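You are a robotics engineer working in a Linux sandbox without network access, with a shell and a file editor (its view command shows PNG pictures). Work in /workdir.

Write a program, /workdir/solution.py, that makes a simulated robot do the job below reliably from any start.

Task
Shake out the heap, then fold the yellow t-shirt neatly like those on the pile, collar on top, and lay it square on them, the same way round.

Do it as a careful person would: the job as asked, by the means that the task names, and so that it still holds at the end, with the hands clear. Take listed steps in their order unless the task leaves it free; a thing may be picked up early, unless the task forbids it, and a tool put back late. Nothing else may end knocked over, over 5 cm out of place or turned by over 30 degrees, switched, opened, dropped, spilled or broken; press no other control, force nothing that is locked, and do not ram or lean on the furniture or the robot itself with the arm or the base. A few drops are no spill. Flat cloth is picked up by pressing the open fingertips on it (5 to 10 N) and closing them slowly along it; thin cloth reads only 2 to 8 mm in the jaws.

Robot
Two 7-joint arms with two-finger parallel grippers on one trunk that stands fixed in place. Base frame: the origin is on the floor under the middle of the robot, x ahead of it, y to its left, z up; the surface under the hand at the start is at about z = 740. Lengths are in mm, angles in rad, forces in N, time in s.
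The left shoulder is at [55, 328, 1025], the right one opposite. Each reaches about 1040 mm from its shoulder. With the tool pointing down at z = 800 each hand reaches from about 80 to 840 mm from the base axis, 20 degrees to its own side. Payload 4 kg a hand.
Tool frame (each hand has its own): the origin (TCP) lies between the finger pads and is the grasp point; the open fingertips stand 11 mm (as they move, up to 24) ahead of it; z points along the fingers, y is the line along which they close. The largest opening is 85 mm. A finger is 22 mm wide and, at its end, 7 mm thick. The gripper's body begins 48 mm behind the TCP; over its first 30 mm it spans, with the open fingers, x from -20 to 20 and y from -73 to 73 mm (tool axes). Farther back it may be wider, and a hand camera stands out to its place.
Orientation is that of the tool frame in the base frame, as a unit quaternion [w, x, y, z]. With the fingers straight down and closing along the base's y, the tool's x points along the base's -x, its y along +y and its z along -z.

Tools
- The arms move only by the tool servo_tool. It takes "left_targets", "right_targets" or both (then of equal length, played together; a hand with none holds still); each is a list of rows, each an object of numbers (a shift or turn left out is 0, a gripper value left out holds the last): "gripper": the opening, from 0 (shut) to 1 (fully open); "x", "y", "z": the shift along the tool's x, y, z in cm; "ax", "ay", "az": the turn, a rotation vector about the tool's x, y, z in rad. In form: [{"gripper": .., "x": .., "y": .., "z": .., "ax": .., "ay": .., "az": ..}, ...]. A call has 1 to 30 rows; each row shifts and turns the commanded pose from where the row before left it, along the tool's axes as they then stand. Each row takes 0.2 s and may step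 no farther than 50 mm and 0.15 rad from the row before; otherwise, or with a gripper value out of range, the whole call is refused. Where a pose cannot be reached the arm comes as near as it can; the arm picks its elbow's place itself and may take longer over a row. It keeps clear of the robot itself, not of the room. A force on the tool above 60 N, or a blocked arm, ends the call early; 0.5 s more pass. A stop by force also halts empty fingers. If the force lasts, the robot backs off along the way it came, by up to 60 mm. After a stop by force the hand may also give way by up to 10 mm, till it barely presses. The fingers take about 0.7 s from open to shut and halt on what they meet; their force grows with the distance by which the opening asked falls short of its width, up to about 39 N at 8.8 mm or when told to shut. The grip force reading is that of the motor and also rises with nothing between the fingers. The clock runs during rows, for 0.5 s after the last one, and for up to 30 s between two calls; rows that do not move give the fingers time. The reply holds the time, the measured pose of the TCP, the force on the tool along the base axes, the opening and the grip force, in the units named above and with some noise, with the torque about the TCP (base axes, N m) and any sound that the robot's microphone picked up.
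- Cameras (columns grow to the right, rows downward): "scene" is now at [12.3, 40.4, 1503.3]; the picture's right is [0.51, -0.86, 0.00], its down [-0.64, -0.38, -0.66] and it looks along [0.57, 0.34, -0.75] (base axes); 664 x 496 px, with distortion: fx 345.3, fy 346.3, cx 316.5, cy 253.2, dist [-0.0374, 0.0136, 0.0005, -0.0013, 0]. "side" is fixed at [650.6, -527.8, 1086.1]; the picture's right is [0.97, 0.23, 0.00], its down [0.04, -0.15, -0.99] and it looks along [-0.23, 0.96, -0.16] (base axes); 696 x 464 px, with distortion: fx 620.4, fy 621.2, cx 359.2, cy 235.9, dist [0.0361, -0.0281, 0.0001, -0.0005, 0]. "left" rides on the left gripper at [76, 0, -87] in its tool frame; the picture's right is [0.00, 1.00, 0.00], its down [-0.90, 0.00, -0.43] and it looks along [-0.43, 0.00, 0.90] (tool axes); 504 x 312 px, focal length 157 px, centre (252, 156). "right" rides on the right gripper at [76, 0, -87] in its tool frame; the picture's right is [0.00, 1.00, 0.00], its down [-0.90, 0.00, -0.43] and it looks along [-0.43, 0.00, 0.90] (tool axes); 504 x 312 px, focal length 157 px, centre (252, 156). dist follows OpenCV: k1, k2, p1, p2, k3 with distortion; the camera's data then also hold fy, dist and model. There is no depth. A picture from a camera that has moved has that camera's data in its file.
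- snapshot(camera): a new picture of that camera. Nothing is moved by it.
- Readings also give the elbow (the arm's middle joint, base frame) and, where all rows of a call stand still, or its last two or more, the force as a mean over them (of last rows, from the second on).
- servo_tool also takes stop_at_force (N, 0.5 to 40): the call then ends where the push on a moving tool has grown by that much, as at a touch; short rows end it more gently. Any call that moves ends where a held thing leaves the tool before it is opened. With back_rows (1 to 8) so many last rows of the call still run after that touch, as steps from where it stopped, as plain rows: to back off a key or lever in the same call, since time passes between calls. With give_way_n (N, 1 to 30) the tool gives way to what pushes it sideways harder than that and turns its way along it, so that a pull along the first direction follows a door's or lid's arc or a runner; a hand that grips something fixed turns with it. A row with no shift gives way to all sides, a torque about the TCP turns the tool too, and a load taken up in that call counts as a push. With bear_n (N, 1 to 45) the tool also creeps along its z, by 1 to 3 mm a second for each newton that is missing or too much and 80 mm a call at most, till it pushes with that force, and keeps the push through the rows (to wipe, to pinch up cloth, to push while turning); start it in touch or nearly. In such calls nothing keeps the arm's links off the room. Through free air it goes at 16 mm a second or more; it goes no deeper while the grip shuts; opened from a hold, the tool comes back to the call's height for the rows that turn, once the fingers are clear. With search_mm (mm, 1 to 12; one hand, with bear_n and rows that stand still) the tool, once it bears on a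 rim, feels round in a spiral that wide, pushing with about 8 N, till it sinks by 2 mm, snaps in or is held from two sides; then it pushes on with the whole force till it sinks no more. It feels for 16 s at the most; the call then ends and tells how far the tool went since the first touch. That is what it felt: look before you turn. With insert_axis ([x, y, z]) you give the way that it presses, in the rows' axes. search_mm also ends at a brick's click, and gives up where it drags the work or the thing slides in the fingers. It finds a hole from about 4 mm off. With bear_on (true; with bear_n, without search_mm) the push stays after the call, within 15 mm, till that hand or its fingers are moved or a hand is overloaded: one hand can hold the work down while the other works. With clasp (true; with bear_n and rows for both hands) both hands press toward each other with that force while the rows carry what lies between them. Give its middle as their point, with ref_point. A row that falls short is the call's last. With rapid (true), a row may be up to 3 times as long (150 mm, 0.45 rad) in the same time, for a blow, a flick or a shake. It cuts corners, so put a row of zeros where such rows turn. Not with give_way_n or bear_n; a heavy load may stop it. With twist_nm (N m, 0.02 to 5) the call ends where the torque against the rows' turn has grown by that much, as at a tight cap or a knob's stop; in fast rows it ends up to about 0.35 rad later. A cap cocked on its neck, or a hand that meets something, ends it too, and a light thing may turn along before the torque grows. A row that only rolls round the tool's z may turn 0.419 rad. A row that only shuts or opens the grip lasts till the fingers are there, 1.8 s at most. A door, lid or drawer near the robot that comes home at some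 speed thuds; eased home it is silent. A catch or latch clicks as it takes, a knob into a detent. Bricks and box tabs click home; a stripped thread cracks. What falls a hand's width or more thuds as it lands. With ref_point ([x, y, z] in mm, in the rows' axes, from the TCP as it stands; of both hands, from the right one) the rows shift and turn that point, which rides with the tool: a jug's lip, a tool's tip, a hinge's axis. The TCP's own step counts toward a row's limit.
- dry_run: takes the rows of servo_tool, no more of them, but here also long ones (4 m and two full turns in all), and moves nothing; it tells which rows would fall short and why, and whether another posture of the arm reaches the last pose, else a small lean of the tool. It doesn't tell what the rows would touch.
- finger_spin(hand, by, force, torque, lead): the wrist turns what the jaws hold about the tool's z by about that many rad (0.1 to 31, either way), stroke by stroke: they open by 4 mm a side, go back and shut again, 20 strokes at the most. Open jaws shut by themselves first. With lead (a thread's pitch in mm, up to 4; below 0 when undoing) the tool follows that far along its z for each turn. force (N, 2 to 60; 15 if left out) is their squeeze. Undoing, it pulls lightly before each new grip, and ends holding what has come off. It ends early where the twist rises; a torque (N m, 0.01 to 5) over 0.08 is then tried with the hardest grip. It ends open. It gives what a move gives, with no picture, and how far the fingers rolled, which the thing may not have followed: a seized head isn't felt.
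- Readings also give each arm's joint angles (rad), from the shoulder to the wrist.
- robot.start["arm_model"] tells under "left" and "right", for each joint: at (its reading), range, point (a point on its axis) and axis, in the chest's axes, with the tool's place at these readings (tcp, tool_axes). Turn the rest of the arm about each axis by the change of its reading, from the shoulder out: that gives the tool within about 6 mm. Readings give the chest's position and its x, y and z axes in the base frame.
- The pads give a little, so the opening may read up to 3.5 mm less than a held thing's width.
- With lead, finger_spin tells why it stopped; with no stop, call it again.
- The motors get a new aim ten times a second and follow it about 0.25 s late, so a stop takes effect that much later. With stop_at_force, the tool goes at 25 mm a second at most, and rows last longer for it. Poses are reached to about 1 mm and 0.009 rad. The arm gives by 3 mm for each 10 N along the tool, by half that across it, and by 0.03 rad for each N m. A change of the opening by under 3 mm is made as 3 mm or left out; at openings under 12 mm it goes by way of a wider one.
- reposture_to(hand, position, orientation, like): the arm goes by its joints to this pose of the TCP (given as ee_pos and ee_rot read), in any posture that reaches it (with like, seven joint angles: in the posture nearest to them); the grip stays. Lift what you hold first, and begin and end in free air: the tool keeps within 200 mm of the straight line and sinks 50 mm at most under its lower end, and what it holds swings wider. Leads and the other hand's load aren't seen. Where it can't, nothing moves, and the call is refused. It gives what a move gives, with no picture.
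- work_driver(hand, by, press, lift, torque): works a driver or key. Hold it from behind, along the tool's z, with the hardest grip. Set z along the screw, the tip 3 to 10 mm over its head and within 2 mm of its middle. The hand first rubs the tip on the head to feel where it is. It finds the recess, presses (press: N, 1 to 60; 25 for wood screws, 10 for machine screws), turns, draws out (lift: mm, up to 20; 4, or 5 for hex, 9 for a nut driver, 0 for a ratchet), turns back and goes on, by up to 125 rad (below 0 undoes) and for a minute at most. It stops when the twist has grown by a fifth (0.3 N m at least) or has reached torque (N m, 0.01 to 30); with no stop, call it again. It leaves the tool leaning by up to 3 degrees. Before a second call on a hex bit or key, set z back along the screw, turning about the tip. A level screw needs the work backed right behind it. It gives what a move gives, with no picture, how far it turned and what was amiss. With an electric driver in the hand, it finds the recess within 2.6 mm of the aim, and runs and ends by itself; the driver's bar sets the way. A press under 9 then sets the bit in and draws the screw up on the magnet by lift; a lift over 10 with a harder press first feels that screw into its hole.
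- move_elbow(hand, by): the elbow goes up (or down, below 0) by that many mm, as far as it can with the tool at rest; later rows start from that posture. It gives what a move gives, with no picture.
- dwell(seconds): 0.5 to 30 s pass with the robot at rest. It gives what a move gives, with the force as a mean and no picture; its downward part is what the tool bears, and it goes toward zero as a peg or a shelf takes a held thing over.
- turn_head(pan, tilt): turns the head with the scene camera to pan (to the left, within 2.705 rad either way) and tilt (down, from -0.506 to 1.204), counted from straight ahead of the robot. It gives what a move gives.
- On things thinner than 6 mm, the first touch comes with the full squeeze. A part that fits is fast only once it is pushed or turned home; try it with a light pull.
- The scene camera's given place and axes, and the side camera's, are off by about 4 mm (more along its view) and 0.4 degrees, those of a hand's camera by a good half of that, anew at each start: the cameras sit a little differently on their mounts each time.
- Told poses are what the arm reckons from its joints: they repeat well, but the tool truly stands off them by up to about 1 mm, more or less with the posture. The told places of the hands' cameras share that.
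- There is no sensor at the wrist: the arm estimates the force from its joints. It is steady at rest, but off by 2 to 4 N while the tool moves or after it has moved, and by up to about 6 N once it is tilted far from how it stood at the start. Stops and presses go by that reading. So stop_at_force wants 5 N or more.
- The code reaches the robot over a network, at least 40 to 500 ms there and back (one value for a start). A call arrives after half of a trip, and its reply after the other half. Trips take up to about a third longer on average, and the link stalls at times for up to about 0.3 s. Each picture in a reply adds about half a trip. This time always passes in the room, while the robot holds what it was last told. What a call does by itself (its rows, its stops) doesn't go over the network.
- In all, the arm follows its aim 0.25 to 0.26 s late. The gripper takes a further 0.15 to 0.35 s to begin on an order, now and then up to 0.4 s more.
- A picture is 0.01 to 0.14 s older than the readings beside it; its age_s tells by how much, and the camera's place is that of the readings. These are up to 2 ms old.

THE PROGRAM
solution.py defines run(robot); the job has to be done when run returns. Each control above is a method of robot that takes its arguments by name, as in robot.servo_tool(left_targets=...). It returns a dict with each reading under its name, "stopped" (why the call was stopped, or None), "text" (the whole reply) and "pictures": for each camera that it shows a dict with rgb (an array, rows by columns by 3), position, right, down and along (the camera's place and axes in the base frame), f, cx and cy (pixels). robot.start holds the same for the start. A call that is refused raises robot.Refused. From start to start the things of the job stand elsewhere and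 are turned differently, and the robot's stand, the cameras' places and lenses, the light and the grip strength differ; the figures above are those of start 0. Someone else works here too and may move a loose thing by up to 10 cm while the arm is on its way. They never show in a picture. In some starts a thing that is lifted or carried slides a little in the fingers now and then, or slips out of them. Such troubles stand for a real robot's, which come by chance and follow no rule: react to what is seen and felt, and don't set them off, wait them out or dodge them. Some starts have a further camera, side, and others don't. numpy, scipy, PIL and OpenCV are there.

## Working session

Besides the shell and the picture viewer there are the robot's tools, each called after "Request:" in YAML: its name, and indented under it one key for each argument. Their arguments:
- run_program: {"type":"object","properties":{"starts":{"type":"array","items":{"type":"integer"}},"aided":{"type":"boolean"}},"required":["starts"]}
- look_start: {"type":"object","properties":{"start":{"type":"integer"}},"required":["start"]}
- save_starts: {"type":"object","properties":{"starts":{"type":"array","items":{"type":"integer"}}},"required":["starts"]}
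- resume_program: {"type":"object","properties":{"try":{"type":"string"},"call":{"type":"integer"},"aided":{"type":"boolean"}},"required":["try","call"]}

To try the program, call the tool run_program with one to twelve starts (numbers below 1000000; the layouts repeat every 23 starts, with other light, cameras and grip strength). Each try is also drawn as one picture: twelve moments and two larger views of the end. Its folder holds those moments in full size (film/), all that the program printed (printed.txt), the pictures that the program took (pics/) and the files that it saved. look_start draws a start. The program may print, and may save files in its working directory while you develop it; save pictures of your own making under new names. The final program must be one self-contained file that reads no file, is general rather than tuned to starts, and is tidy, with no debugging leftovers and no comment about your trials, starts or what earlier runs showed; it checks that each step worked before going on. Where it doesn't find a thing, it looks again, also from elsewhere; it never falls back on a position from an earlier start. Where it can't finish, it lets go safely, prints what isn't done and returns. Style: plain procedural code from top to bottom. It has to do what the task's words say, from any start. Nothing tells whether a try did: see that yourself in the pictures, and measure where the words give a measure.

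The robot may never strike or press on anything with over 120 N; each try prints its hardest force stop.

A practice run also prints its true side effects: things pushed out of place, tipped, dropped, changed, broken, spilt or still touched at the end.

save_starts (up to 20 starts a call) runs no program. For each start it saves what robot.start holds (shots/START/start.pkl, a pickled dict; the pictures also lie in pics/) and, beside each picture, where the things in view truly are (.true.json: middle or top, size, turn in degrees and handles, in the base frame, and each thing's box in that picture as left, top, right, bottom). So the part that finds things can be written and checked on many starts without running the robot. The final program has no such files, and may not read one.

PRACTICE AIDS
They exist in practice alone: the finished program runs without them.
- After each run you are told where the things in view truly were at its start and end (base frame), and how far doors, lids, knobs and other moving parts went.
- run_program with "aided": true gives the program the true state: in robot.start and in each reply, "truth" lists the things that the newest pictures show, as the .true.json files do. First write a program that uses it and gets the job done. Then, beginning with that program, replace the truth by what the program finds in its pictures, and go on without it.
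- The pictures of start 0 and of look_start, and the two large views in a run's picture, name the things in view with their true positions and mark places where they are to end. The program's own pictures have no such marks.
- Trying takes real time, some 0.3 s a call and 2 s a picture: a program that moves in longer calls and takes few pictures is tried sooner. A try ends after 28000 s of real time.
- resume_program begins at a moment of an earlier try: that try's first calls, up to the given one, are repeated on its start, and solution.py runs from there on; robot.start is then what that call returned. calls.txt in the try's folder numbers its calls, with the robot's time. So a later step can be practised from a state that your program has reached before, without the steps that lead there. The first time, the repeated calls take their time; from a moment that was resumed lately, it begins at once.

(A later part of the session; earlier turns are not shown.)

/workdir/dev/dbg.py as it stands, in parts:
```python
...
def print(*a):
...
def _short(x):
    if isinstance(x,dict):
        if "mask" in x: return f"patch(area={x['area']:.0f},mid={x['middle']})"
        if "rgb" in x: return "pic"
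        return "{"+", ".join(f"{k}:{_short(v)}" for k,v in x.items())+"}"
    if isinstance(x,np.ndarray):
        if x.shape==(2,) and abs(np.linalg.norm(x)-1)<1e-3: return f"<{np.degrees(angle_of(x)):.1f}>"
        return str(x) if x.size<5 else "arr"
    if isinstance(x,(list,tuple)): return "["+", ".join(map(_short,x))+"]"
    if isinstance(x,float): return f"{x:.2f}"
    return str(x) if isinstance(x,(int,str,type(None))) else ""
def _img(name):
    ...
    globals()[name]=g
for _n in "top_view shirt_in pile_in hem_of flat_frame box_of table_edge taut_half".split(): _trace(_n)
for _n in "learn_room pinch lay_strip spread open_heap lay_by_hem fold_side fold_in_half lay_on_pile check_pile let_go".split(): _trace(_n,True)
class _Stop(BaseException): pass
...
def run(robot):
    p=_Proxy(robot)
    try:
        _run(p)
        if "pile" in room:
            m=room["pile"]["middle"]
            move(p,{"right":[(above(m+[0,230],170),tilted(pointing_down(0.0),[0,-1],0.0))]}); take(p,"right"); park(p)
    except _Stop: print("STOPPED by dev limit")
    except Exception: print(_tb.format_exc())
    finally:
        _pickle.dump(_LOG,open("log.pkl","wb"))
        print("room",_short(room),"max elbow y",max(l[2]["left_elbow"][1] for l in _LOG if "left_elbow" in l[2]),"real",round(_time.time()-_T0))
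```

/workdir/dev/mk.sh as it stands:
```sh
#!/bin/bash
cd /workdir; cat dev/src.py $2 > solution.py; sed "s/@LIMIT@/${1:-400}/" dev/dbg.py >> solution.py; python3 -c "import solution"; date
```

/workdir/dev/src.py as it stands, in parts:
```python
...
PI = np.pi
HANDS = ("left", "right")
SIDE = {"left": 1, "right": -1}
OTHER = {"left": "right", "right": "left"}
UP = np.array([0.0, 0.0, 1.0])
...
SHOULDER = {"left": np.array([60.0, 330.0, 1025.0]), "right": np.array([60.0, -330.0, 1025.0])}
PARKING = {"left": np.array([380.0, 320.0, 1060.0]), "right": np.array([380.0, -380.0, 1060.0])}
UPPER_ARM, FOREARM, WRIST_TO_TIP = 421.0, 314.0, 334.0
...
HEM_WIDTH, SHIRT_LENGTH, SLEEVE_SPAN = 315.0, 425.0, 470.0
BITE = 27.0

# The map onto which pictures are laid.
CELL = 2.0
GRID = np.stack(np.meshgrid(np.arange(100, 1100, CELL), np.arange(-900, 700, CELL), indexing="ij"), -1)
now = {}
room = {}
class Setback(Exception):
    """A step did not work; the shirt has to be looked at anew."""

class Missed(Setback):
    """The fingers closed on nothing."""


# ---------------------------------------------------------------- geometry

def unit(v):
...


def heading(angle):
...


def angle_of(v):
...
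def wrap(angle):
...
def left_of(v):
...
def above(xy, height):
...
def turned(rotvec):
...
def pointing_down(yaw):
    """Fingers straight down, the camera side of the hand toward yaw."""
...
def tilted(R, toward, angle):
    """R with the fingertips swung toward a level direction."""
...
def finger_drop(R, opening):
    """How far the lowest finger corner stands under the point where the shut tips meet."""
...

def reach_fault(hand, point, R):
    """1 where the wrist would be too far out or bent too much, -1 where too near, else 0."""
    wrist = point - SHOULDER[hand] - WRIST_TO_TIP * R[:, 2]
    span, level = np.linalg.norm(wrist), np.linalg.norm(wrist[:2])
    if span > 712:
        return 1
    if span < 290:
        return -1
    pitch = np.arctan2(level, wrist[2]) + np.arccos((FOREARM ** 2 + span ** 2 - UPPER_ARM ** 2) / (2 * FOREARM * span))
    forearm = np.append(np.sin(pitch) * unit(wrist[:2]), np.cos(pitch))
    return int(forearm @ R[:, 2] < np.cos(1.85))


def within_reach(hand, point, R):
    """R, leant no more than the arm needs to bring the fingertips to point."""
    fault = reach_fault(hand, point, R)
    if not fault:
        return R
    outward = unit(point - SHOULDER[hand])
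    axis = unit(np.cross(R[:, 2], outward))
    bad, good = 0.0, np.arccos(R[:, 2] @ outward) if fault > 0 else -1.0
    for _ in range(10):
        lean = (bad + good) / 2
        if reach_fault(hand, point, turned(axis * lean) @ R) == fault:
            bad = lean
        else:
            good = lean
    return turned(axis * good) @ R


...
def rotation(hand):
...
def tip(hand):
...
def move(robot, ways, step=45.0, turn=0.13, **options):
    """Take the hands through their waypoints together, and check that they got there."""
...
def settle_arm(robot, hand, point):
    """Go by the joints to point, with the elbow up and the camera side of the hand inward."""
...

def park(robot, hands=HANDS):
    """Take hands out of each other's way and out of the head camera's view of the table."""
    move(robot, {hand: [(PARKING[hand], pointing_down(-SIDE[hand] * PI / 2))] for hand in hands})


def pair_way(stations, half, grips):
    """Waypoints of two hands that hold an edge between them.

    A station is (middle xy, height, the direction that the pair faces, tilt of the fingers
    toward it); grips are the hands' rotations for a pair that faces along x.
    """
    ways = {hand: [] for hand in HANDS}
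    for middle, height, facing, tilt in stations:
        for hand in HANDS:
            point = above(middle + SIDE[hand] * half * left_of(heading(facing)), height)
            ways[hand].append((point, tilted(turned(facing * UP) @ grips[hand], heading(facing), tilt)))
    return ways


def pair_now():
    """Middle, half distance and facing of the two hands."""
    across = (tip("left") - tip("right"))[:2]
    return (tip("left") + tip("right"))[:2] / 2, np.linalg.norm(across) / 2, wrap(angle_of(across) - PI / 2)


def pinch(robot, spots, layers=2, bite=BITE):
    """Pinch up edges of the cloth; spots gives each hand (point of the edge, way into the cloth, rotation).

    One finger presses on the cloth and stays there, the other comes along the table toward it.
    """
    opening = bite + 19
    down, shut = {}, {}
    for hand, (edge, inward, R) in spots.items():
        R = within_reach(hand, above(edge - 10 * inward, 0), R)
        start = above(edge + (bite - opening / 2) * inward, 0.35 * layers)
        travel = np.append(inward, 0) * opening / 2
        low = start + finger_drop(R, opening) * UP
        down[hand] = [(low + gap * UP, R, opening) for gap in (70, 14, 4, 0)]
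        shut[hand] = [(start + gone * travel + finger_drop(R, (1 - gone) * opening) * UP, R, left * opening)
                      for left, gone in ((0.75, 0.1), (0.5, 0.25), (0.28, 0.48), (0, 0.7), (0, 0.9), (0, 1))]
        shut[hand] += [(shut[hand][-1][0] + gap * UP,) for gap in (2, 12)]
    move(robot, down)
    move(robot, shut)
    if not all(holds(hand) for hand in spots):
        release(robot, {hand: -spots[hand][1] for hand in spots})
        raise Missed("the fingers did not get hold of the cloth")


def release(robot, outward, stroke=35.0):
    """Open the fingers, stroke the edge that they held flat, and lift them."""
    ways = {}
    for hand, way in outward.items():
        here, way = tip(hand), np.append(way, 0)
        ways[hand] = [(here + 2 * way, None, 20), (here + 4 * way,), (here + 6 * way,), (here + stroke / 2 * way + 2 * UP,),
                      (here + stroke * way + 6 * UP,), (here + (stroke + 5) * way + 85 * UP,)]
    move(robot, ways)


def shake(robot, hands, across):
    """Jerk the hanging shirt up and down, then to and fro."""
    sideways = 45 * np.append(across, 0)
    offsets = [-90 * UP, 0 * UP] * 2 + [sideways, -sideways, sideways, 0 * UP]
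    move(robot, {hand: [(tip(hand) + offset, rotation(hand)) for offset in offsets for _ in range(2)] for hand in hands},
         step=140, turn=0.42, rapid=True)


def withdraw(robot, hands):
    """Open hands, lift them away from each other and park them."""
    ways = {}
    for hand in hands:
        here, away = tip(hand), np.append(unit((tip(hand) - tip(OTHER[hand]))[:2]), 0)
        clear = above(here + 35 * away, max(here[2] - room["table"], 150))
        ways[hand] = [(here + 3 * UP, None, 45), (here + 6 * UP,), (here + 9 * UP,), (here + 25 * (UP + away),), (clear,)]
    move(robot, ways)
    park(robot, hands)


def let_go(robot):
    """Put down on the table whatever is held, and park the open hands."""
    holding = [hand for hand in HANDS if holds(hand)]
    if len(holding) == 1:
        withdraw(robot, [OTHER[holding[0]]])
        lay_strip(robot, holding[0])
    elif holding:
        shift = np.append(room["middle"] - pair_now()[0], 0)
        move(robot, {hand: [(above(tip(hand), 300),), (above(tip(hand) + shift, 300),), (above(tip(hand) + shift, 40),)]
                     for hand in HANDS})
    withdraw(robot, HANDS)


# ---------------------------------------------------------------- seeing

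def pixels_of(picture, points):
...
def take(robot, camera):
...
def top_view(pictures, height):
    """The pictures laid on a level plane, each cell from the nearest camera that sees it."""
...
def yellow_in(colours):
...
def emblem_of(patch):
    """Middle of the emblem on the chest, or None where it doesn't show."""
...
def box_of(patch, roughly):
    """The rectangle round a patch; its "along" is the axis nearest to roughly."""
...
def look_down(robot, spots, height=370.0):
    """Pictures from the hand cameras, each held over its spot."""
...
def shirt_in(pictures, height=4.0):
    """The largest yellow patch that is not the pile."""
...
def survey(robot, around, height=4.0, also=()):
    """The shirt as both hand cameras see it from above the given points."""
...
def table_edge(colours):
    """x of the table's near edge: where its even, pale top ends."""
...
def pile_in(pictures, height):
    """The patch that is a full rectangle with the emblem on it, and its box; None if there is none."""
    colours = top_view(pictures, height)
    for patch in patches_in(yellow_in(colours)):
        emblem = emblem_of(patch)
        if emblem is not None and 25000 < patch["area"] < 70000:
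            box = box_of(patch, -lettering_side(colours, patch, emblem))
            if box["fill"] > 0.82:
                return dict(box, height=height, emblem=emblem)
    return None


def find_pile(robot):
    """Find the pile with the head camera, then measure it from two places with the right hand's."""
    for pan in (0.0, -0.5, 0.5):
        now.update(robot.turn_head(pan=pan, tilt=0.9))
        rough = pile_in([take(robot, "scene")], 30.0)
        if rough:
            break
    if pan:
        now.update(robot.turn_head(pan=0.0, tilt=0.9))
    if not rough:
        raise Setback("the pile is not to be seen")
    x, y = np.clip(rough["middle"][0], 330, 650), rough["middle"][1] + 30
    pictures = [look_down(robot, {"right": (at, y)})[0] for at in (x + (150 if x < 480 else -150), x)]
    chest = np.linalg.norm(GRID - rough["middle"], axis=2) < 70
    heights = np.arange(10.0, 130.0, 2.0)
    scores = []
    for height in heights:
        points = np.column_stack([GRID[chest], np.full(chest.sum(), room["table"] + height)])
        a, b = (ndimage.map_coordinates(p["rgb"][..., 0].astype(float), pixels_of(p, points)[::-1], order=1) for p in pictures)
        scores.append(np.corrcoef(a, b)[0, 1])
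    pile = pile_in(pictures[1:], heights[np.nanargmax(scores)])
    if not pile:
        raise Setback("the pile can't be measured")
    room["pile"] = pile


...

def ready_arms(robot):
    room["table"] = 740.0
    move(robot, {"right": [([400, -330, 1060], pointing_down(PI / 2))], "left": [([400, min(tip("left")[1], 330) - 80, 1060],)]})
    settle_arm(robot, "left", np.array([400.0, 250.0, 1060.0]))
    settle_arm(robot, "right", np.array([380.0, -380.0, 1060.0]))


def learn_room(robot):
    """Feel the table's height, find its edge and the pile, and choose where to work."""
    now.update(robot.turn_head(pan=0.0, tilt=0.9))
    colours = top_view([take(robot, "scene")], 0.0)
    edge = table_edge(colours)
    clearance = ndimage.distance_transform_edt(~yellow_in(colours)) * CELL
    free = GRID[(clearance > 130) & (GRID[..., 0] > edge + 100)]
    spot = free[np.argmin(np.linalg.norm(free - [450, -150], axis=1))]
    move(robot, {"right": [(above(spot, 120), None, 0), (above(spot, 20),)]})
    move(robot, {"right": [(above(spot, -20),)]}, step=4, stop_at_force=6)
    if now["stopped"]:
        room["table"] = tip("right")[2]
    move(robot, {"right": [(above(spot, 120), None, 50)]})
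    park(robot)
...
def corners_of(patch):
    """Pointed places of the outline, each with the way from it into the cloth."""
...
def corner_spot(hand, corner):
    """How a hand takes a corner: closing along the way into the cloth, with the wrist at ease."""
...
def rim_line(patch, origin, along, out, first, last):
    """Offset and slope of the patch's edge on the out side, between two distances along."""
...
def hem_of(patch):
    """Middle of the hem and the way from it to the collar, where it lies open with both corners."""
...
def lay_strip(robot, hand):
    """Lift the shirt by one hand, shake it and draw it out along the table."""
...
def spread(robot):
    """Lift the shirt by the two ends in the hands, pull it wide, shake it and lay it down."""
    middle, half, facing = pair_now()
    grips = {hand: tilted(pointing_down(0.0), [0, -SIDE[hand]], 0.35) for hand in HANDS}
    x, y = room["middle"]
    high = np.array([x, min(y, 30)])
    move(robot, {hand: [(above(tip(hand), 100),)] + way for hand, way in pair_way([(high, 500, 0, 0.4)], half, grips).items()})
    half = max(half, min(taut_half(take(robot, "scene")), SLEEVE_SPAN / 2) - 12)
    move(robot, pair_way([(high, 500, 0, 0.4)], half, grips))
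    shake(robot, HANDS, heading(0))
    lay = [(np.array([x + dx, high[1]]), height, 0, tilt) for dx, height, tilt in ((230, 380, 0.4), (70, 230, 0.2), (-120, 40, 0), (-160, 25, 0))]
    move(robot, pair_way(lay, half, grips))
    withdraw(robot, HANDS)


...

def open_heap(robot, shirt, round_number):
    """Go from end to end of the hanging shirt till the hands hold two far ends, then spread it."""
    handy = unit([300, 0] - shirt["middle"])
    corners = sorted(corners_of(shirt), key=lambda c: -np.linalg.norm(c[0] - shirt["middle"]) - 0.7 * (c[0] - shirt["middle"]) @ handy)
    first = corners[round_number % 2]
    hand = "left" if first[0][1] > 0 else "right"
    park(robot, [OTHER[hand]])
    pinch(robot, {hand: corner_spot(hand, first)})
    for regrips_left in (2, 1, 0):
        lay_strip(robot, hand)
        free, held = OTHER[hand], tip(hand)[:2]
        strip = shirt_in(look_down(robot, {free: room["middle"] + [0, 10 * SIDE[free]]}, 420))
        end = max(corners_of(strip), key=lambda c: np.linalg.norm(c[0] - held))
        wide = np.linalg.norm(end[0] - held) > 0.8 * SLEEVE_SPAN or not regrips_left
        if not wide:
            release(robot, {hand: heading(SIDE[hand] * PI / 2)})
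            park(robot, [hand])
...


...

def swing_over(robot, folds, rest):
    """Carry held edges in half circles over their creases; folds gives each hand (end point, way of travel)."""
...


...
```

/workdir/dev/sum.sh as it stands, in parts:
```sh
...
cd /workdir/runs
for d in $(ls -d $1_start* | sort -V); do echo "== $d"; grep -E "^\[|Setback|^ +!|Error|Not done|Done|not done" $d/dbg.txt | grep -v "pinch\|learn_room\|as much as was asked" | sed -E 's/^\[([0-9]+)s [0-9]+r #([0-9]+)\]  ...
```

```bash
cd /workdir/dev; cp src.py src_013.py; python3 - <<'E'
s=open('src.py').read()
def rep(a,b):
    global s
    assert s.count(a)==1,(s.count(a),a)
    s=s.replace(a,b)
def swap(first,nxt,new):
    global s
    a=s.index(first); b=s.index(nxt,a) if nxt else len(s)
    s=s[:a]+new+s[b:]
rep('''PARKING = {"left": np.array([380.0, 320.0, 1060.0]), "right": np.array([380.0, -380.0, 1060.0])}''',
    '''PARKING = {"left": np.array([470.0, 310.0, 1050.0]), "right": np.array([470.0, -400.0, 1050.0])}''')
swap('class Missed','# ------','')
swap('def pair_way','def pair_now','''def pair_way(stations, half, grips):
    """Waypoints of two hands that hold an edge between them.

    A station is (middle xy, height, the direction that the pair faces, level vector by which
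    the fingers tilt); grips are the hands' rotations for a pair that faces along x.
    """
    ways = {hand: [] for hand in HANDS}
    for middle, height, facing, tilt in stations:
        for hand in HANDS:
            point = above(middle + SIDE[hand] * half * left_of(heading(facing)), height)
            ways[hand].append((point, tilted(turned(facing * UP) @ grips[hand], tilt, 1.0)))
    return ways


''')
rep('''def reach_fault(''','''def outward(hand, point):
    """The level way from a hand's shoulder to point."""
    return unit(point[:2] - SHOULDER[hand][:2])


def reach_fault(''')
rep('''    outward = unit(point - SHOULDER[hand])
    axis = unit(np.cross(R[:, 2], outward))
    bad, good = 0.0, np.arccos(R[:, 2] @ outward) if fault > 0 else -1.0''','''    straight = unit(point - SHOULDER[hand])
    axis = unit(np.cross(R[:, 2], straight))
    bad, good = 0.0, np.arccos(R[:, 2] @ straight) if fault > 0 else -1.0''')
swap('def pinch','def shake(','''def height_at(robot, spot, at_most):
    """The z at which the right hand's fingertips meet what lies at spot."""
    move(robot, {"right": [(above(spot, at_most + 100), None, 0), (above(spot, at_most),)]})
    move(robot, {"right": [(above(spot, -20),)]}, step=4, stop_at_force=6)
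    if not now["stopped"]:
        raise Setback("the fingers felt no surface")
    z = tip("right")[2]
    move(robot, {"right": [(tip("right") + 100 * UP,), (tip("right") + 120 * UP, None, 50)]})
    return z


def pinch(robot, spots, clearance=0.7, bite=BITE):
    """Pinch up edges of the cloth; spots gives each hand (point of the edge, way into the cloth, rotation).

    One finger presses on the cloth and stays there, the other comes along the table toward it.
    """
    opening = bite + 19
    for height in (clearance, clearance - 1.5):
        down, shut = {}, {}
        for hand, (edge, inward, R) in spots.items():
            R = within_reach(hand, above(edge - 10 * inward, height), R)
            start = above(edge + (bite - opening / 2) * inward, height)
            travel = np.append(inward, 0) * opening / 2
            low = start + finger_drop(R, opening) * UP
            down[hand] = [(low + gap * UP, R, opening) for gap in (70, 14, 4, 0)]
            shut[hand] = [(start + gone * travel + finger_drop(R, (1 - gone) * opening) * UP, R, left * opening)
                          for left, gone in ((0.75, 0.1), (0.5, 0.25), (0.28, 0.48), (0, 0.7), (0, 0.9), (0, 1))]
            shut[hand] += [(shut[hand][-1][0] + gap * UP,) for gap in (2, 12)]
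        move(robot, down)
        move(robot, shut)
        spots = {hand: spot for hand, spot in spots.items() if not holds(hand)}
        if not spots:
            return
    raise Setback("the fingers did not get hold of the cloth")


def release(robot, strokes, length=35.0):
    """Open the fingers, stroke the edge that they held flat the given way, and lift them."""
    ways = {}
    for hand, way in strokes.items():
        here, way = tip(hand), np.append(way, 0)
        ways[hand] = [(here + 2 * way, None, 20), (here + 4 * way,), (here + 6 * way,), (here + length / 2 * way + 2 * UP,),
                      (here + length * way + 6 * UP,), (here + (length + 5) * way + 85 * UP,)]
    move(robot, ways)


''')
swap('def shake(','def withdraw','''def shake(robot, hands, across, drop=90.0):
    """Jerk the hanging shirt down and up, then to and fro."""
    sideways = 45 * np.append(across, 0)
    offsets = [-drop * UP, 0 * UP] * (2 if drop else 0) + [sideways, -sideways, sideways, 0 * UP]
    move(robot, {hand: [(tip(hand) + offset, rotation(hand)) for offset in offsets for _ in range(2)] for hand in hands},
         step=140, turn=0.42, rapid=True)


''')
rep('''    """Open hands, lift them away from each other and park them."""''','''    """Open hands and lift them away from each other."""''')
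rep('''    move(robot, ways)
    park(robot, hands)
''','''    move(robot, ways)
''')
swap('def let_go','# ------','''def let_go(robot):
    """Put down on the table whatever is held, and park the open hands."""
    holding = [hand for hand in HANDS if holds(hand)]
    if holding:
        held = np.mean([tip(hand) for hand in holding], axis=0)
        together = HANDS if len(holding) == 2 or np.linalg.norm(tip("left") - tip("right")) < 350 else holding
        shift, height = np.append(room["middle"] - held[:2], 0), held[2] - room["table"]
        if height > 45:
            move(robot, {hand: [(tip(hand) + 30 * UP,), (tip(hand) + 30 * UP + shift,), (above(tip(hand) + shift, 45),)]
                         for hand in together})
    withdraw(robot, HANDS)
    settle_arms(robot)


''')
rep('''def park(robot''','''def settle_arms(robot):
    """Park both hands with the arms in their easy posture, whatever posture they have come into."""
    for hand in HANDS if tip("left")[1] + tip("right")[1] > 0 else HANDS[::-1]:
        clear = PARKING[hand].copy()
        clear[1] = SIDE[hand] * max(SIDE[hand] * clear[1], SIDE[hand] * tip(OTHER[hand])[1] + 280)
        settle_arm(robot, hand, clear)


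def park(robot''')
swap('def find_pile','# ------','''def measure_pile(robot, spot, height):
    """The pile as the right hand's camera sees it from above; its rounded edges lie a little under its top."""
    pile = pile_in(look_down(robot, {"right": spot + [0, 30]}), height - 11)
    return pile and dict(pile, height=height)


def find_pile(robot):
    """Find the pile with the head camera, feel its height and measure it."""
    for pan in (0.0, -0.5, 0.5):
        now.update(robot.turn_head(pan=pan, tilt=0.9))
        rough = pile_in([take(robot, "scene")], 30.0)
        if rough:
            break
    now.update(robot.turn_head(pan=0.0, tilt=0.9))
    pile = rough and measure_pile(robot, rough["middle"], height_at(robot, rough["middle"], 100) - room["table"])
    if not pile:
        raise Setback("the pile is not to be seen")
    room["pile"] = pile
    room["middle"] = np.array([max(510.0, room["edge"] + 255), np.clip(pile["middle"][1] + 420, 20, 100)])


''')
rep('''                return dict(box, height=height, emblem=emblem)''','''                return dict(box, emblem=emblem)''')
swap('def ready_arms','# ------','''def ready_arms(robot):
    """Bring the hands apart and away from the wall, and the arms into their easy posture."""
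    inward = [400, min(tip("left")[1], 330) - 80, 1060]
    move(robot, {"left": [(inward,)], "right": [([400, -330, 1060], pointing_down(PI / 2))]})
    settle_arm(robot, "left", np.array([400.0, 250.0, 1060.0]))
    settle_arm(robot, "right", PARKING["right"])


def learn_table(robot):
    """Find the table's near edge, and feel its height at a free place."""
    now.update(robot.turn_head(pan=0.0, tilt=0.9))
    colours = top_view([take(robot, "scene")], 0.0)
    room["edge"] = table_edge(colours)
    clearance = ndimage.distance_transform_edt(~yellow_in(colours)) * CELL
    free = GRID[(clearance > 130) & (GRID[..., 0] > room["edge"] + 100)]
    room["table"] = height_at(robot, free[np.argmin(np.linalg.norm(free - [450, -150], axis=1))], 20)
    park(robot)


''')
rep('''    move(robot, {hand: [(above(tip(hand), 100),)] + way for hand, way in pair_way([(high, 500, 0, 0.4)], half, grips).items()})''',
'''    lift = pair_way([((middle + high) / 2, 300, facing / 2, (0.2, 0)), (high, 500, 0, (0.4, 0))], half, grips)
    move(robot, {hand: [(above(tip(hand), 100),)] + lift[hand] for hand in HANDS})''')
rep('''    move(robot, pair_way([(high, 500, 0, 0.4)], half, grips))''','''    move(robot, pair_way([(high, 500, 0, (0.4, 0))], half, grips))''')
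rep('''    lay = [(np.array([x + dx, high[1]]), height, 0, tilt) for dx, height, tilt in ((230, 380, 0.4), (70, 230, 0.2), (-120, 40, 0), (-160, 25, 0))]''',
'''    lay = [(high + [dx, 0], height, 0, (tilt, 0))
           for dx, height, tilt in ((230, 380, 0.4), (70, 230, 0.2), (-120, 40, 0), (-160, 25, 0))]''')
swap('def open_heap','# ------','''def handy_corners(shirt):
    """The corners that a hand can take without meeting the wall or the pile."""
    pile = room["pile"]
    axes, room_needed = np.array([pile["along"], left_of(pile["along"])]), np.array([pile["length"], pile["width"]]) / 2 + 55
    corners = [c for c in corners_of(shirt) if c[0][1] < 400 and (np.abs(axes @ (c[0] - pile["middle"])) > room_needed).any()]
    return corners or [min(corners_of(shirt), key=lambda c: np.linalg.norm(c[0] - room["middle"]))]


def open_heap(robot, shirt, choice):
    """Go from end to end of the hanging shirt till the hands hold two far ends, then spread it."""
    handy = unit([300, 0] - shirt["middle"])
    corners = sorted(handy_corners(shirt),
                     key=lambda c: -np.linalg.norm(c[0] - shirt["middle"]) - 0.7 * (c[0] - shirt["middle"]) @ handy)
    first = corners[choice % len(corners)]
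    hand = "left" if first[0][1] > 0 else "right"
    park(robot, [OTHER[hand]])
    pinch(robot, {hand: corner_spot(hand, first)})
    for regrips_left in (2, 1, 0):
        lay_strip(robot, hand)
        free, held = OTHER[hand], tip(hand)[:2]
        strip = shirt_in(look_down(robot, {free: room["middle"] + [0, 10 * SIDE[free]]}, 420))
        end = max(handy_corners(strip), key=lambda c: np.linalg.norm(c[0] - held))
        wide = np.linalg.norm(end[0] - held) > 0.8 * SLEEVE_SPAN or not regrips_left
        if not wide:
            release(robot, {hand: heading(SIDE[hand] * PI / 2)})
            park(robot, [hand])
        pinch(robot, {free: corner_spot(free, end)})
        if wide:
            return spread(robot)
        hand = free


def sleeve_ends(shirt):
    """Spots for both hands on a shirt that was spread slantwise: the end that hung lowest and the one opposite."""
    corners = handy_corners(shirt)
    lowest = max(corners, key=lambda c: c[0][0])
    opposite = max(corners, key=lambda c: np.linalg.norm(c[0] - lowest[0]))
    ends = sorted((lowest, opposite), key=lambda c: -c[0][1])
    if np.linalg.norm(lowest[0] - opposite[0]) < 0.75 * SLEEVE_SPAN or ends[0][0][1] - ends[1][0][1] < 150:
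        return None
    return {hand: corner_spot(hand, end) for hand, end in zip(HANDS, ends)}


def shows_emblem(picture):
    """Whether the shirt, hanging from its hem, turns its chest to the camera."""
    top = np.linspace(tip("left"), tip("right"), 61)[18:43]
    chest = top[:, None] - np.arange(240.0, 340.0, 4.0)[:, None] * UP
    yellow = yellow_in(picture["rgb"].astype(np.float32)).astype(float)
    return ndimage.map_coordinates(yellow, pixels_of(picture, chest)[::-1], order=0).mean() < 0.85


def lay_by_hem(robot, hem):
    """Hang the shirt from its hem corners, shake it and lay it out on its front with the hem to the left."""
    facing = angle_of(hem["up"] if hem["up"][0] > 0 else -hem["up"])
    grips = {hand: pointing_down(-SIDE[hand] * (PI / 2 - 0.2)) for hand in HANDS}
    pinch(robot, {hand: (hem["middle"] + SIDE[hand] * (hem["half"] - 16) * left_of(heading(facing)), hem["up"],
                         turned(facing * UP) @ grips[hand]) for hand in HANDS})
    middle, half, facing = pair_now()
    centre, level = room["middle"], (0, 0)
    lift = [(middle + 30 * hem["up"], 110, facing, level), ((middle + 120 * hem["up"] + centre) / 2, 330, 0.8 * facing, level),
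            (centre, 540, 0, (0.5, 0))]
    move(robot, pair_way(lift, half, grips))
    shake(robot, HANDS, heading(0), drop=0)
    facing = PI / 2 if shows_emblem(take(robot, "scene")) else -PI / 2
    lay = [(centre + [0, -100], 480, facing / 2, (0.28, -0.28))]
    lay += [(centre + [0, dy], height, facing, (0, -tilt))
            for dy, height, tilt in ((-230, 440, 0.5), (-190, 370, 0.5), (-20, 215, 0.2), (140, 35, 0), (175, 8, 0), (185, 6, 0))]
    move(robot, pair_way(lay[:2], half + 2, grips))
    move(robot, pair_way(lay[2:], half + 2, grips))
    release(robot, {hand: heading(PI / 2) for hand in HANDS}, 50)


def frame_points(shirt, frame):
    """The shirt's cells as distances from its middle line and from its hem."""
    return ((shirt["cells"] - frame["origin"]) @ np.array([left_of(frame["up"]), frame["up"]]).T).T


def middle_line(shirt, origin, up, first, last):
    """The frame midway between the shirt's sides, as they run between two distances from the hem."""
    (far, far_slope), (near, near_slope) = (rim_line(shirt, origin, up, s * left_of(up), first, last) for s in (1, -1))
    return {"origin": origin + (far - near) / 2 * left_of(up), "up": unit(up + (far_slope - near_slope) / 2 * left_of(up)),
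            "widths": far + near + (far_slope + near_slope) * np.array([first, last])}


def flat_frame(shirt, hem):
    """The frame of a shirt that lies open on its front with the hem to the left, else None."""
    if hem is None or emblem_of(shirt) is not None or hem["up"][1] > -0.9:
        return None
    frame = middle_line(shirt, hem["middle"], hem["up"], 30, 210)
    u, v = frame_points(shirt, frame)
    lies_open = (v.max() > 0.94 * SHIRT_LENGTH and frame["widths"].min() > 0.9 * HEM_WIDTH
                 and abs(u[v > v.max() - 35].mean()) < 20 and min(u[v > 320].max(), -u[v > 320].min()) > 0.48 * HEM_WIDTH)
    return frame if lies_open and np.linalg.norm(shirt["middle"] - room["middle"]) < 110 else None


def smooth_sleeves(robot, shirt, frame):
    """Stroke out the sleeves that have flopped onto the back; returns the shirt as it then lies."""
    u, _ = frame_points(shirt, frame)
    flopped = [side for side in (1, -1) if (side * u).max() < 0.46 * SLEEVE_SPAN]
    for side in flopped:
        stroke = [(110, 322, 70), (110, 322, 6), (170, 312, 5), (235, 300, 5), (255, 296, 12), (255, 296, 80)]
        move(robot, {"right": [(above(frame["origin"] + side * out * left_of(frame["up"]) + up * frame["up"], height),
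                                pointing_down(PI / 2), 0) for out, up, height in stroke]}, step=25)
    return survey(robot, shirt["outline"]) if flopped else shirt


def shake_out(robot):
    """Work on the shirt till it lies open on its front; returns it and its frame."""
    done = []
    while len(done) < 12:
        if done[-1:] == ["hem"]:
            shirt = survey(robot, [room["middle"]])
        else:
            park(robot)
            overview = take(robot, "scene")
            shirt = survey(robot, shirt_in([overview], 15.0)["outline"], also=[overview])
        hem = hem_of(shirt)
        frame = flat_frame(shirt, hem)
        if frame:
            shirt = smooth_sleeves(robot, shirt, frame)
            hem = hem_of(shirt)
            frame = flat_frame(shirt, hem)
        if frame:
            return shirt, frame
        if hem and done[-2:] != ["hem", "hem"]:
            done.append("hem")
            lay_by_hem(robot, hem)
        elif done[-1:] == ["heap"] and sleeve_ends(shirt):
            done.append("sleeves")
            pinch(robot, sleeve_ends(shirt))
            spread(robot)
        else:
            open_heap(robot, shirt, done.count("heap") // 2)
            done.append("heap")
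    raise Setback("the shirt does not come to lie open")


''')
swap('def swing_over',None,'''def swing_over(robot, folds):
    """Carry held edges in half circles over their creases; folds gives each hand (end point, its height, way of travel)."""
    ways = {}
    for hand, (end, rest, way) in folds.items():
        start, R = tip(hand)[:2], rotation(hand)
        radius = np.linalg.norm(end - start) / 2
        lean = np.arcsin(-R[:2, 2] @ way)
        ways[hand] = [(above(start + (end - start) * (1 - np.cos(t)) / 2, 8 + (rest - 8) * t / PI + 0.85 * radius * np.sin(t)),
                       tilted(R, -way, (0.6 - lean) * max(0.0, 1.4 * t / PI - 0.4))) for t in np.linspace(0, PI, 11)[1:]]
    move(robot, ways)
    release(robot, {hand: fold[2] for hand, fold in folds.items()})


def fold_side(robot, shirt, frame, side):
    """Fold one side with its sleeve onto the back: side 1 is the far one."""
    origin, up = frame["origin"], frame["up"]
    out, crease = side * left_of(up), room["pile"]["width"] / 2
    u, v = frame_points(shirt, frame)
    u = side * u
    seam = u[v < 80].max()
    hem_corner, cuff = v[(u > seam - 45) & (u < seam - 15)].min() + 24, v[(v > 200) & (u > u[v > 200].max() - 28)].mean()
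    spots, folds = {}, {}
    for hand, at, rest in (("left", hem_corner, 16), ("right", cuff, 17 if side > 0 else 22)):
        edge = np.percentile(u[np.abs(v - at) < 10], 99)
        spots[hand] = (origin + at * up + edge * out, -out, pointing_down(angle_of(SIDE[hand] * up)))
        folds[hand] = (origin + at * up + (2 * crease - edge + BITE + FOLD_LOSS) * out, rest, -out)
    pinch(robot, spots)
    swing_over(robot, folds)
    shirt = survey(robot, shirt["outline"], 8.0)
    lower = middle_line(shirt, origin, up, 30, 210)
    offset, slope = rim_line(shirt, origin, up, out, 30, 370)
    u, v = frame_points(shirt, frame)
    width = crease + (frame["widths"] / 2 if side > 0 else crease)
    if np.abs(lower["widths"] - width).max() > 24 or (side * u - offset - slope * v).max() > 16:
        raise Setback("a side fold is not straight")
    return shirt


def fold_in_half(robot, shirt, frame):
    """Fold the hem up onto the back of the shoulders."""
    lower, upper = (middle_line(shirt, frame["origin"], frame["up"], *part) for part in ((20, 180), (220, 385)))
    up, length = upper["up"], frame_points(shirt, upper)[1].max()
    crease = length - room["pile"]["length"] + 5
    spots, folds = {}, {}
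    for hand in HANDS:
        out, offset = SIDE[hand] * left_of(lower["up"]), max(lower["widths"][0] / 2 - 28, 55)
        line = lower["origin"] + offset * out
        edge = -rim_line(shirt, line, out, -lower["up"], -20, 21)[0]
        spots[hand] = (line + edge * lower["up"], lower["up"], tilted(pointing_down(angle_of(out)), -out, 0.15))
        end = upper["origin"] + SIDE[hand] * offset * left_of(up) + (2 * crease - edge - BITE - 2 * FOLD_LOSS) * up
        folds[hand] = (end, 26, up)
    pinch(robot, spots, 1.4, BITE + 3)
    swing_over(robot, folds)
    move(robot, {hand: [(tip(hand) + np.append(SIDE[hand] * (40 * left_of(up) - 70 * up), 50),)] for hand in HANDS})
    shirt = survey(robot, [upper["origin"] + 0.75 * length * up], 14.0)
    box = box_of(shirt, up)
    if abs(box["width"] - room["pile"]["width"] - 6) > 22 or abs(box["length"] - room["pile"]["length"]) > 22 or box["fill"] < 0.87:
        raise Setback("the folded shirt is not the size of those on the pile")
    return shirt


def lay_on_pile(robot, shirt, frame):
    """Hang the folded shirt from its crease, turn it and lay it on the pile from the collar end back."""
    box, pile = box_of(shirt, frame["up"]), room["pile"]
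    up, half = box["along"], max(box["width"] / 2 - 30, 60)
    grips = {"left": tilted(pointing_down(-PI / 2), [0, -1], 0.35), "right": pointing_down(-PI / 2)}
    spots = {}
    for hand in HANDS:
        line = box["middle"] + SIDE[hand] * half * left_of(-up)
        edge = line - rim_line(shirt, line, left_of(up), -up, -20, 21)[0] * up
        spots[hand] = (edge, up, turned(angle_of(-up) * UP) @ grips[hand])
    pinch(robot, spots, 2.8, BITE + 8)
    carry(robot, box, grips)


def carry(robot, box, grips):
    pile, up = room["pile"], box["along"]
    middle, half, facing = pair_now()
    along, top, hang = pile["along"], pile["height"], box["length"] - 26
    goal = angle_of(along) - wrap(facing - angle_of(-up))
    end = pile["middle"] - (box["length"] / 2 - 24) * along
    over = end + hang * heading(goal)
    lift = [(middle + 15 * up, 80, facing, (0, -0.1)), (middle + 55 * up, 180, facing, (0, -0.2)),
            (middle + 80 * up, top + hang + 40, facing - 0.3, (0, -0.2))]
    move(robot, pair_way(lift, half, grips))
    stations = [(0.75 * (middle + 80 * up) + 0.25 * over, top + hang + 50, 0.4 * facing + 0.6 * goal),
                (over, top + hang + 30, goal)]
    stations += [(end + ahead * hang * heading(goal), top + 18 + height * hang, goal)
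                 for ahead, height in ((1.0, 0.88), (0.8, 0.78), (0.5, 0.6), (0.25, 0.36), (0.08, 0.13), (0, 0))]
    ways = pair_way([station + ((0, 0),) for station in stations], half, grips)
    for hand, lean in zip(HANDS, (0.3, 0.45)):
        ways[hand] = [(point, tilted(R, heading(goal) if hand == "left" else outward(hand, point), lean)) for point, R in ways[hand]]
    move(robot, {hand: ways[hand][:2] for hand in HANDS})
    move(robot, {hand: ways[hand][2:] for hand in HANDS}, step=30)
    release(robot, {hand: -along for hand in HANDS}, 40)


def lies_neatly(robot):
    """Whether the top of the pile, seen from above, is the shirt as it should lie."""
    pile = room["pile"]
    top = measure_pile(robot, pile["middle"], pile["height"] + 22)
    if not top:
        return False
    axes = np.array([pile["along"], left_of(pile["along"])])
    excess = np.array([top["length"] - pile["length"], top["width"] - pile["width"]])
    edges = np.abs(axes @ (top["middle"] - pile["middle"])) + np.abs(excess) / 2
    return (edges.max() < 20 and np.abs(excess).max() < 24 and top["along"] @ pile["along"] > np.cos(0.13) and top["fill"] > 0.87
            and abs((top["emblem"] - top["middle"]) @ left_of(top["along"])) < 18)


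def run(robot):
    now.update(robot.start)
    room["table"] = 740.0
    ready_arms(robot)
    learn_table(robot)
    find_pile(robot)
    for _ in range(2):
        try:
            shirt, frame = shake_out(robot)
            for side in (1, -1):
                shirt = fold_side(robot, shirt, frame, side)
            shirt = fold_in_half(robot, shirt, frame)
            lay_on_pile(robot, shirt, frame)
            let_go(robot)
            lies_neatly(robot)
            return
        except (Setback, robot.Refused) as trouble:
            print("Setback:", trouble)
            let_go(robot)
''')
rep('''BITE = 27.0
''','''BITE = 27.0
FOLD_LOSS = 10.0
''')
open('src.py','w').write(s)
d=open('dbg.py').read()
d=d.replace('box_of table_edge taut_half','box_of table_edge taut_half middle_line height_at shows_emblem lies_neatly').replace('learn_room pinch','pinch').replace('check_pile let_go','carry smooth_sleeves let_go')
d=d.replace('isinstance(x,(int,str,type(None)))','isinstance(x,(int,str,np.bool_,type(None)))')
d=d.replace('''            move(p,{"right":[(above(m+[0,230],170),tilted(pointing_down(0.0),[0,-1],0.0))]}); take(p,"right"); park(p)''','''            move(p,{"right":[(above(m+[0,300],200),pointing_down(PI/2)),(above(m+[0,230],30),tilted(pointing_down(PI/2-0.0),[0,-1],0.0))]}); take(p,"right")
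            move(p,{"right":[(above(m+[0,300],200),)]}); park(p)''')
open('dbg.py','w').write(d)
E
cat > x_carry.py <<'E'


def run(robot):
    now.update(robot.start)
    room["table"] = 740.0
    seed = int(abs(robot.start["right_ee_pos"][0]*10+robot.start["left_ee_pos"][1]*1000))
    rng = np.random.default_rng(seed)
    ready_arms(robot)
    room["table"] = 752.0
    global holds
    piles=[(396,-510,-14),(592,-463,-3),(564,-521,10),(450,-356,10),(449,-498,22),(503,-451,-22),(409,-478,17),(590,-520,-20),(390,-400,-20),(380,-380,20),(590,-350,20)]
    for i in rng.permutation(len(piles))[:4]:
        x,y,a=piles[i]
        room["pile"]=dict(middle=np.array([x,y],float),along=heading(np.radians(a)),length=215,width=181,height=42)
        room["middle"]=np.array([max(510,x+rng.uniform(-20,60)), np.clip(y + 420, 20, 100)])
        up=heading(-PI/2+rng.uniform(-.08,.12))
        box=dict(middle=room["middle"]+[rng.uniform(-10,30),-113],along=up,length=216,width=185)
        print("CASE",piles[i],_short(box))
        try:
            park(robot)
            xx,yy=box["middle"]
            move(robot,{h:[(above([xx,yy+SIDE[h]*186],259),pointing_down(-SIDE[h]*PI/2))] for h in HANDS})
            grips = {"left": tilted(pointing_down(-PI / 2), [0, -1], 0.35), "right": pointing_down(-PI / 2)}
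            holds=lambda h: True
            pinch(robot,{h:(box["middle"]+SIDE[h]*60*left_of(-up)-108*up,up,turned(angle_of(-up)*UP)@grips[h]) for h in HANDS},2.8,35)
            carry(robot,box,grips)
        except Setback as e: print("Setback",e)
        holds=lambda h: False
        try: let_go(robot)
        except Exception as e: print("Setback let_go",e)
    del room["pile"]
E
./mk.sh 400 dev/x_carry.py
```

```text
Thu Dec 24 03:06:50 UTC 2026
```

Request:
run_program:
  starts: [0,2,4,6,9]
  aided: true

```text
start 0: the program ran to its end; ended at 135 s after 36 calls; force stops 0; side effects: none; picture: runs/014_start0/film.png
truly, at the start (base frame, mm): yellow t-shirt middle [628.0, 331.0, 772.0], its own corners (two of the hem, then the upper outer ends) [[628.0, 410.0, 741.0], [632.0, 337.0, 741.0], [527.0, 286.0, 741.0], [708.0, 382.0, 741.0]], the middle of its top edge [601.0, 248.0, 745.0], 20% lying open
truly, at the end (base frame, mm): yellow t-shirt middle [628.0, 331.0, 772.0], its own corners (two of the hem, then the upper outer ends) [[628.0, 410.0, 741.0], [632.0, 337.0, 741.0], [527.0, 286.0, 741.0], [708.0, 382.0, 741.0]], the middle of its top edge [601.0, 248.0, 745.0], 20% lying open; folded yellow t-shirt middle [501.0, -443.0, 771.0], turned -91.0 degrees; folded yellow t-shirt middle [511.0, -441.0, 750.0], turned -94.0 degrees

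start 2: the program ran to its end; ended at 113 s after 29 calls; force stops 0; side effects: none; picture: runs/014_start2/film.png
truly, at the start (base frame, mm): yellow t-shirt middle [691.0, 346.0, 772.0], its own corners (two of the hem, then the upper outer ends) [[685.0, 425.0, 741.0], [695.0, 353.0, 741.0], [594.0, 294.0, 741.0], [767.0, 403.0, 741.0]], the middle of its top edge [671.0, 262.0, 745.0], 20% lying open
truly, at the end (base frame, mm): yellow t-shirt middle [691.0, 346.0, 772.0], its own corners (two of the hem, then the upper outer ends) [[685.0, 425.0, 741.0], [695.0, 353.0, 741.0], [594.0, 294.0, 741.0], [767.0, 403.0, 741.0]], the middle of its top edge [671.0, 262.0, 745.0], 20% lying open; folded yellow t-shirt middle [592.0, -463.0, 771.0], turned -96.0 degrees; folded yellow t-shirt middle [602.0, -465.0, 750.0], turned -98.0 degrees

start 4: the program ran to its end; ended at 172 s after 41 calls; force stops 0; side effects: none; picture: runs/014_start4/film.png
truly, at the start (base frame, mm): yellow t-shirt middle [671.0, 347.0, 772.0], its own corners (two of the hem, then the upper outer ends) [[670.0, 426.0, 741.0], [675.0, 353.0, 741.0], [571.0, 301.0, 741.0], [750.0, 398.0, 741.0]], the middle of its top edge [645.0, 264.0, 745.0], 21% lying open
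truly, at the end (base frame, mm): yellow t-shirt middle [671.0, 347.0, 772.0], its own corners (two of the hem, then the upper outer ends) [[670.0, 426.0, 741.0], [675.0, 353.0, 741.0], [571.0, 301.0, 741.0], [750.0, 398.0, 741.0]], the middle of its top edge [645.0, 264.0, 745.0], 21% lying open; folded yellow t-shirt middle [458.0, -464.0, 771.0], turned -71.0 degrees; folded yellow t-shirt middle [467.0, -454.0, 750.0], turned -74.0 degrees

start 6: the program ran to its end; ended at 139 s after 35 calls; force stops 0; side effects: none; picture: runs/014_start6/film.png
truly, at the start (base frame, mm): yellow t-shirt middle [676.0, 380.0, 772.0], its own corners (two of the hem, then the upper outer ends) [[683.0, 459.0, 741.0], [680.0, 386.0, 741.0], [571.0, 346.0, 741.0], [760.0, 422.0, 741.0]], the middle of its top edge [641.0, 300.0, 745.0], 21% lying open
truly, at the end (base frame, mm): yellow t-shirt middle [676.0, 380.0, 772.0], its own corners (two of the hem, then the upper outer ends) [[683.0, 459.0, 741.0], [680.0, 386.0, 741.0], [571.0, 346.0, 741.0], [760.0, 422.0, 741.0]], the middle of its top edge [641.0, 300.0, 745.0], 21% lying open; folded yellow t-shirt middle [503.0, -451.0, 771.0], turned -115.0 degrees; folded yellow t-shirt middle [512.0, -447.0, 750.0], turned -118.0 degrees

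start 9: the program ran to its end; ended at 118 s after 31 calls; force stops 0; side effects: none; picture: runs/014_start9/film.png
truly, at the start (base frame, mm): yellow t-shirt middle [585.0, 441.0, 772.0], its own corners (two of the hem, then the upper outer ends) [[554.0, 515.0, 741.0], [586.0, 449.0, 741.0], [508.0, 362.0, 741.0], [639.0, 519.0, 741.0]], the middle of its top edge [591.0, 355.0, 745.0], 20% lying open
truly, at the end (base frame, mm): yellow t-shirt middle [585.0, 441.0, 772.0], its own corners (two of the hem, then the upper outer ends) [[554.0, 515.0, 741.0], [586.0, 449.0, 741.0], [508.0, 362.0, 741.0], [639.0, 519.0, 741.0]], the middle of its top edge [591.0, 355.0, 745.0], 20% lying open; folded yellow t-shirt middle [450.0, -356.0, 771.0], turned -82.0 degrees; folded yellow t-shirt middle [461.0, -345.0, 750.0], turned -84.0 degrees
```

```bash
cd /workdir/runs; cat 014*/dbg.txt | grep -E "CASE|Setback|^ +!|max elb" | sed -E 's/out of reach, approached as far as the arm can//; s/, length.*//; s/^room.*max elb/max elb/' | cut -c1-200
```

```text
CASE (409, -478, 17) {middle:[535.1 -93. ], along:<-93.2>
      ! 8 servo_tool ['left hand : row 5 (row 5: the arm would meet the other arm; short by 31.0 mm and 0.035 rad)']
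Setback the left hand fell short of its goal
CASE (590, -520, -20) {middle:[600.5 -93. ], along:<-94.2>
      ! 16 servo_tool ['left hand : row 2 (row 2: the arm would meet the other arm; short by 18.0 mm and 0.035 rad)']
Setback the left hand fell short of its goal
CASE (564, -521, 10) {middle:[580.4 -93. ], along:<-87.3>
      ! 24 servo_tool ['left hand : row 2 (row 2: the arm would meet the other arm; short by 14.0 mm and 0.017 rad)']
Setback the left hand fell short of its goal
      ! 25 servo_tool ['left hand : row 4 (row 4: the arm would meet the other arm; short by 21.0 mm and 0.0 rad)']
Setback let_go the left hand fell short of its goal
CASE (450, -356, 10) {middle:[510.9 -49. ], along:<-86.6>
max elbow y 346.8 real 66
CASE (503, -451, -22) {middle:[532.7 -93. ], along:<-84.4>
      ! 8 servo_tool ['left hand : row 4 (row 4: the arm would meet the other arm; short by 30.0 mm and 0.035 rad)']
Setback the left hand fell short of its goal
      ! 9 servo_tool ['left hand : row 4 (row 4: the arm would meet the other arm; short by 28.0 mm and 0.0 rad)']
Setback let_go the left hand fell short of its goal
CASE (450, -356, 10) {middle:[527.2 -49. ], along:<-84.2>
      ! 14 servo_tool ['left hand : row 4 (row 4: the arm would meet the other arm; short by 19.0 mm and 0.017 rad)']
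Setback the left hand fell short of its goal
      ! 15 servo_tool ['left hand : row 4 (row 4: the arm would meet the other arm; short by 21.0 mm and 0.0 rad)']
Setback let_go the left hand fell short of its goal
CASE (590, -520, -20) {middle:[630.3 -93. ], along:<-89.2>
      ! 20 servo_tool ['left hand : row 2 (row 2: the arm would meet the other arm; short by 18.0 mm and 0.035 rad)']
Setback the left hand fell short of its goal
CASE (564, -521, 10) {middle:[575.1 -93. ], along:<-85.1>
      ! 28 servo_tool ['left hand : row 2 (row 2: the arm would meet the other arm; short by 19.0 mm and 0.035 rad)']
Setback the left hand fell short of its goal
      ! 29 servo_tool ['left hand : row 4 (row 4: the arm would meet the other arm; short by 21.0 mm and 0.0 rad)']
Setback let_go the left hand fell short of its goal
max elbow y 375.1 real 55
CASE (409, -478, 17) {middle:[522.2 -93. ], along:<-92.4>
      ! 8 servo_tool ['left hand : row 5 (row 5: the arm would meet the other arm; short by 19.0 mm and 0.017 rad)']
Setback the left hand fell short of its goal
CASE (380, -380, 20) {middle:[504.1 -73. ], along:<-90.8>
      ! 16 servo_tool ['left hand : row 5 (row 5: the arm would meet the other arm; short by 19.0 mm and 0.017 rad)']
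Setback the left hand fell short of its goal
CASE (590, -350, 20) {middle:[641.9 -43. ], along:<-90.6>
CASE (450, -356, 10) {middle:[529.2 -49. ], along:<-92.6>
max elbow y 361.9 real 83
CASE (592, -463, -3) {middle:[661.6 -93. ], along:<-90.9>
      ! 8 servo_tool ['left hand : row 1 (row 1: the arm would meet the other arm; short by 26.0 mm and 0.035 rad)']
Setback the left hand fell short of its goal
CASE (450, -356, 10) {middle:[518.2 -49. ], along:<-86.8>
      ! 16 servo_tool ['left hand : row 4 (row 4: the arm would meet the other arm; short by 31.0 mm and 0.035 rad)']
Setback the left hand fell short of its goal
CASE (396, -510, -14) {middle:[511.6 -93. ], along:<-89.3>
      ! 24 servo_tool ['left hand : row 5 (row 5: the arm would meet the other arm; short by 31.0 mm and 0.035 rad)']
Setback the left hand fell short of its goal
CASE (590, -520, -20) {middle:[638.7 -93. ], along:<-93.8>
      ! 32 servo_tool ['left hand : row 2 (row 2: the arm would meet the other arm; short by 27.0 mm and 0.052 rad)']
Setback the left hand fell short of its goal
max elbow y 323.0 real 65
CASE (503, -451, -22) {middle:[520.7 -93. ], along:<-92.7>
      ! 8 servo_tool ['left hand : row 5 (row 5: the arm would meet the other arm; short by 7.0 mm and 0.0 rad)']
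Setback the left hand fell short of its goal
      ! 9 servo_tool ['left hand : row 4 (row 4: the arm would meet the other arm; short by 21.0 mm and 0.0 rad)']
Setback let_go the left hand fell short of its goal
CASE (390, -400, -20) {middle:[522. -93.], along:<-90.6>
      ! 14 servo_tool ['left hand : row 5 (row 5: the arm would meet the other arm; short by 30.0 mm and 0.035 rad)']
Setback the left hand fell short of its goal
CASE (396, -510, -14) {middle:[501. -93.], along:<-89.5>
      ! 22 servo_tool ['left hand : row 5 (row 5: the arm would meet the other arm; short by 16.0 mm and 0.017 rad)']
Setback the left hand fell short of its goal
CASE (380, -380, 20) {middle:[528.4 -73. ], along:<-88.3>
      ! 30 servo_tool ['left hand : row 4 (row 4: the arm would meet the other arm; short by 6.0 mm and 0.0 rad)']
Setback the left hand fell short of its goal
      ! 31 servo_tool ['left hand : row 4 (row 4: the arm would meet the other arm; short by 21.0 mm and 0.0 rad)']
Setback let_go the left hand fell short of its goal
max elbow y 410.0 real 56
```

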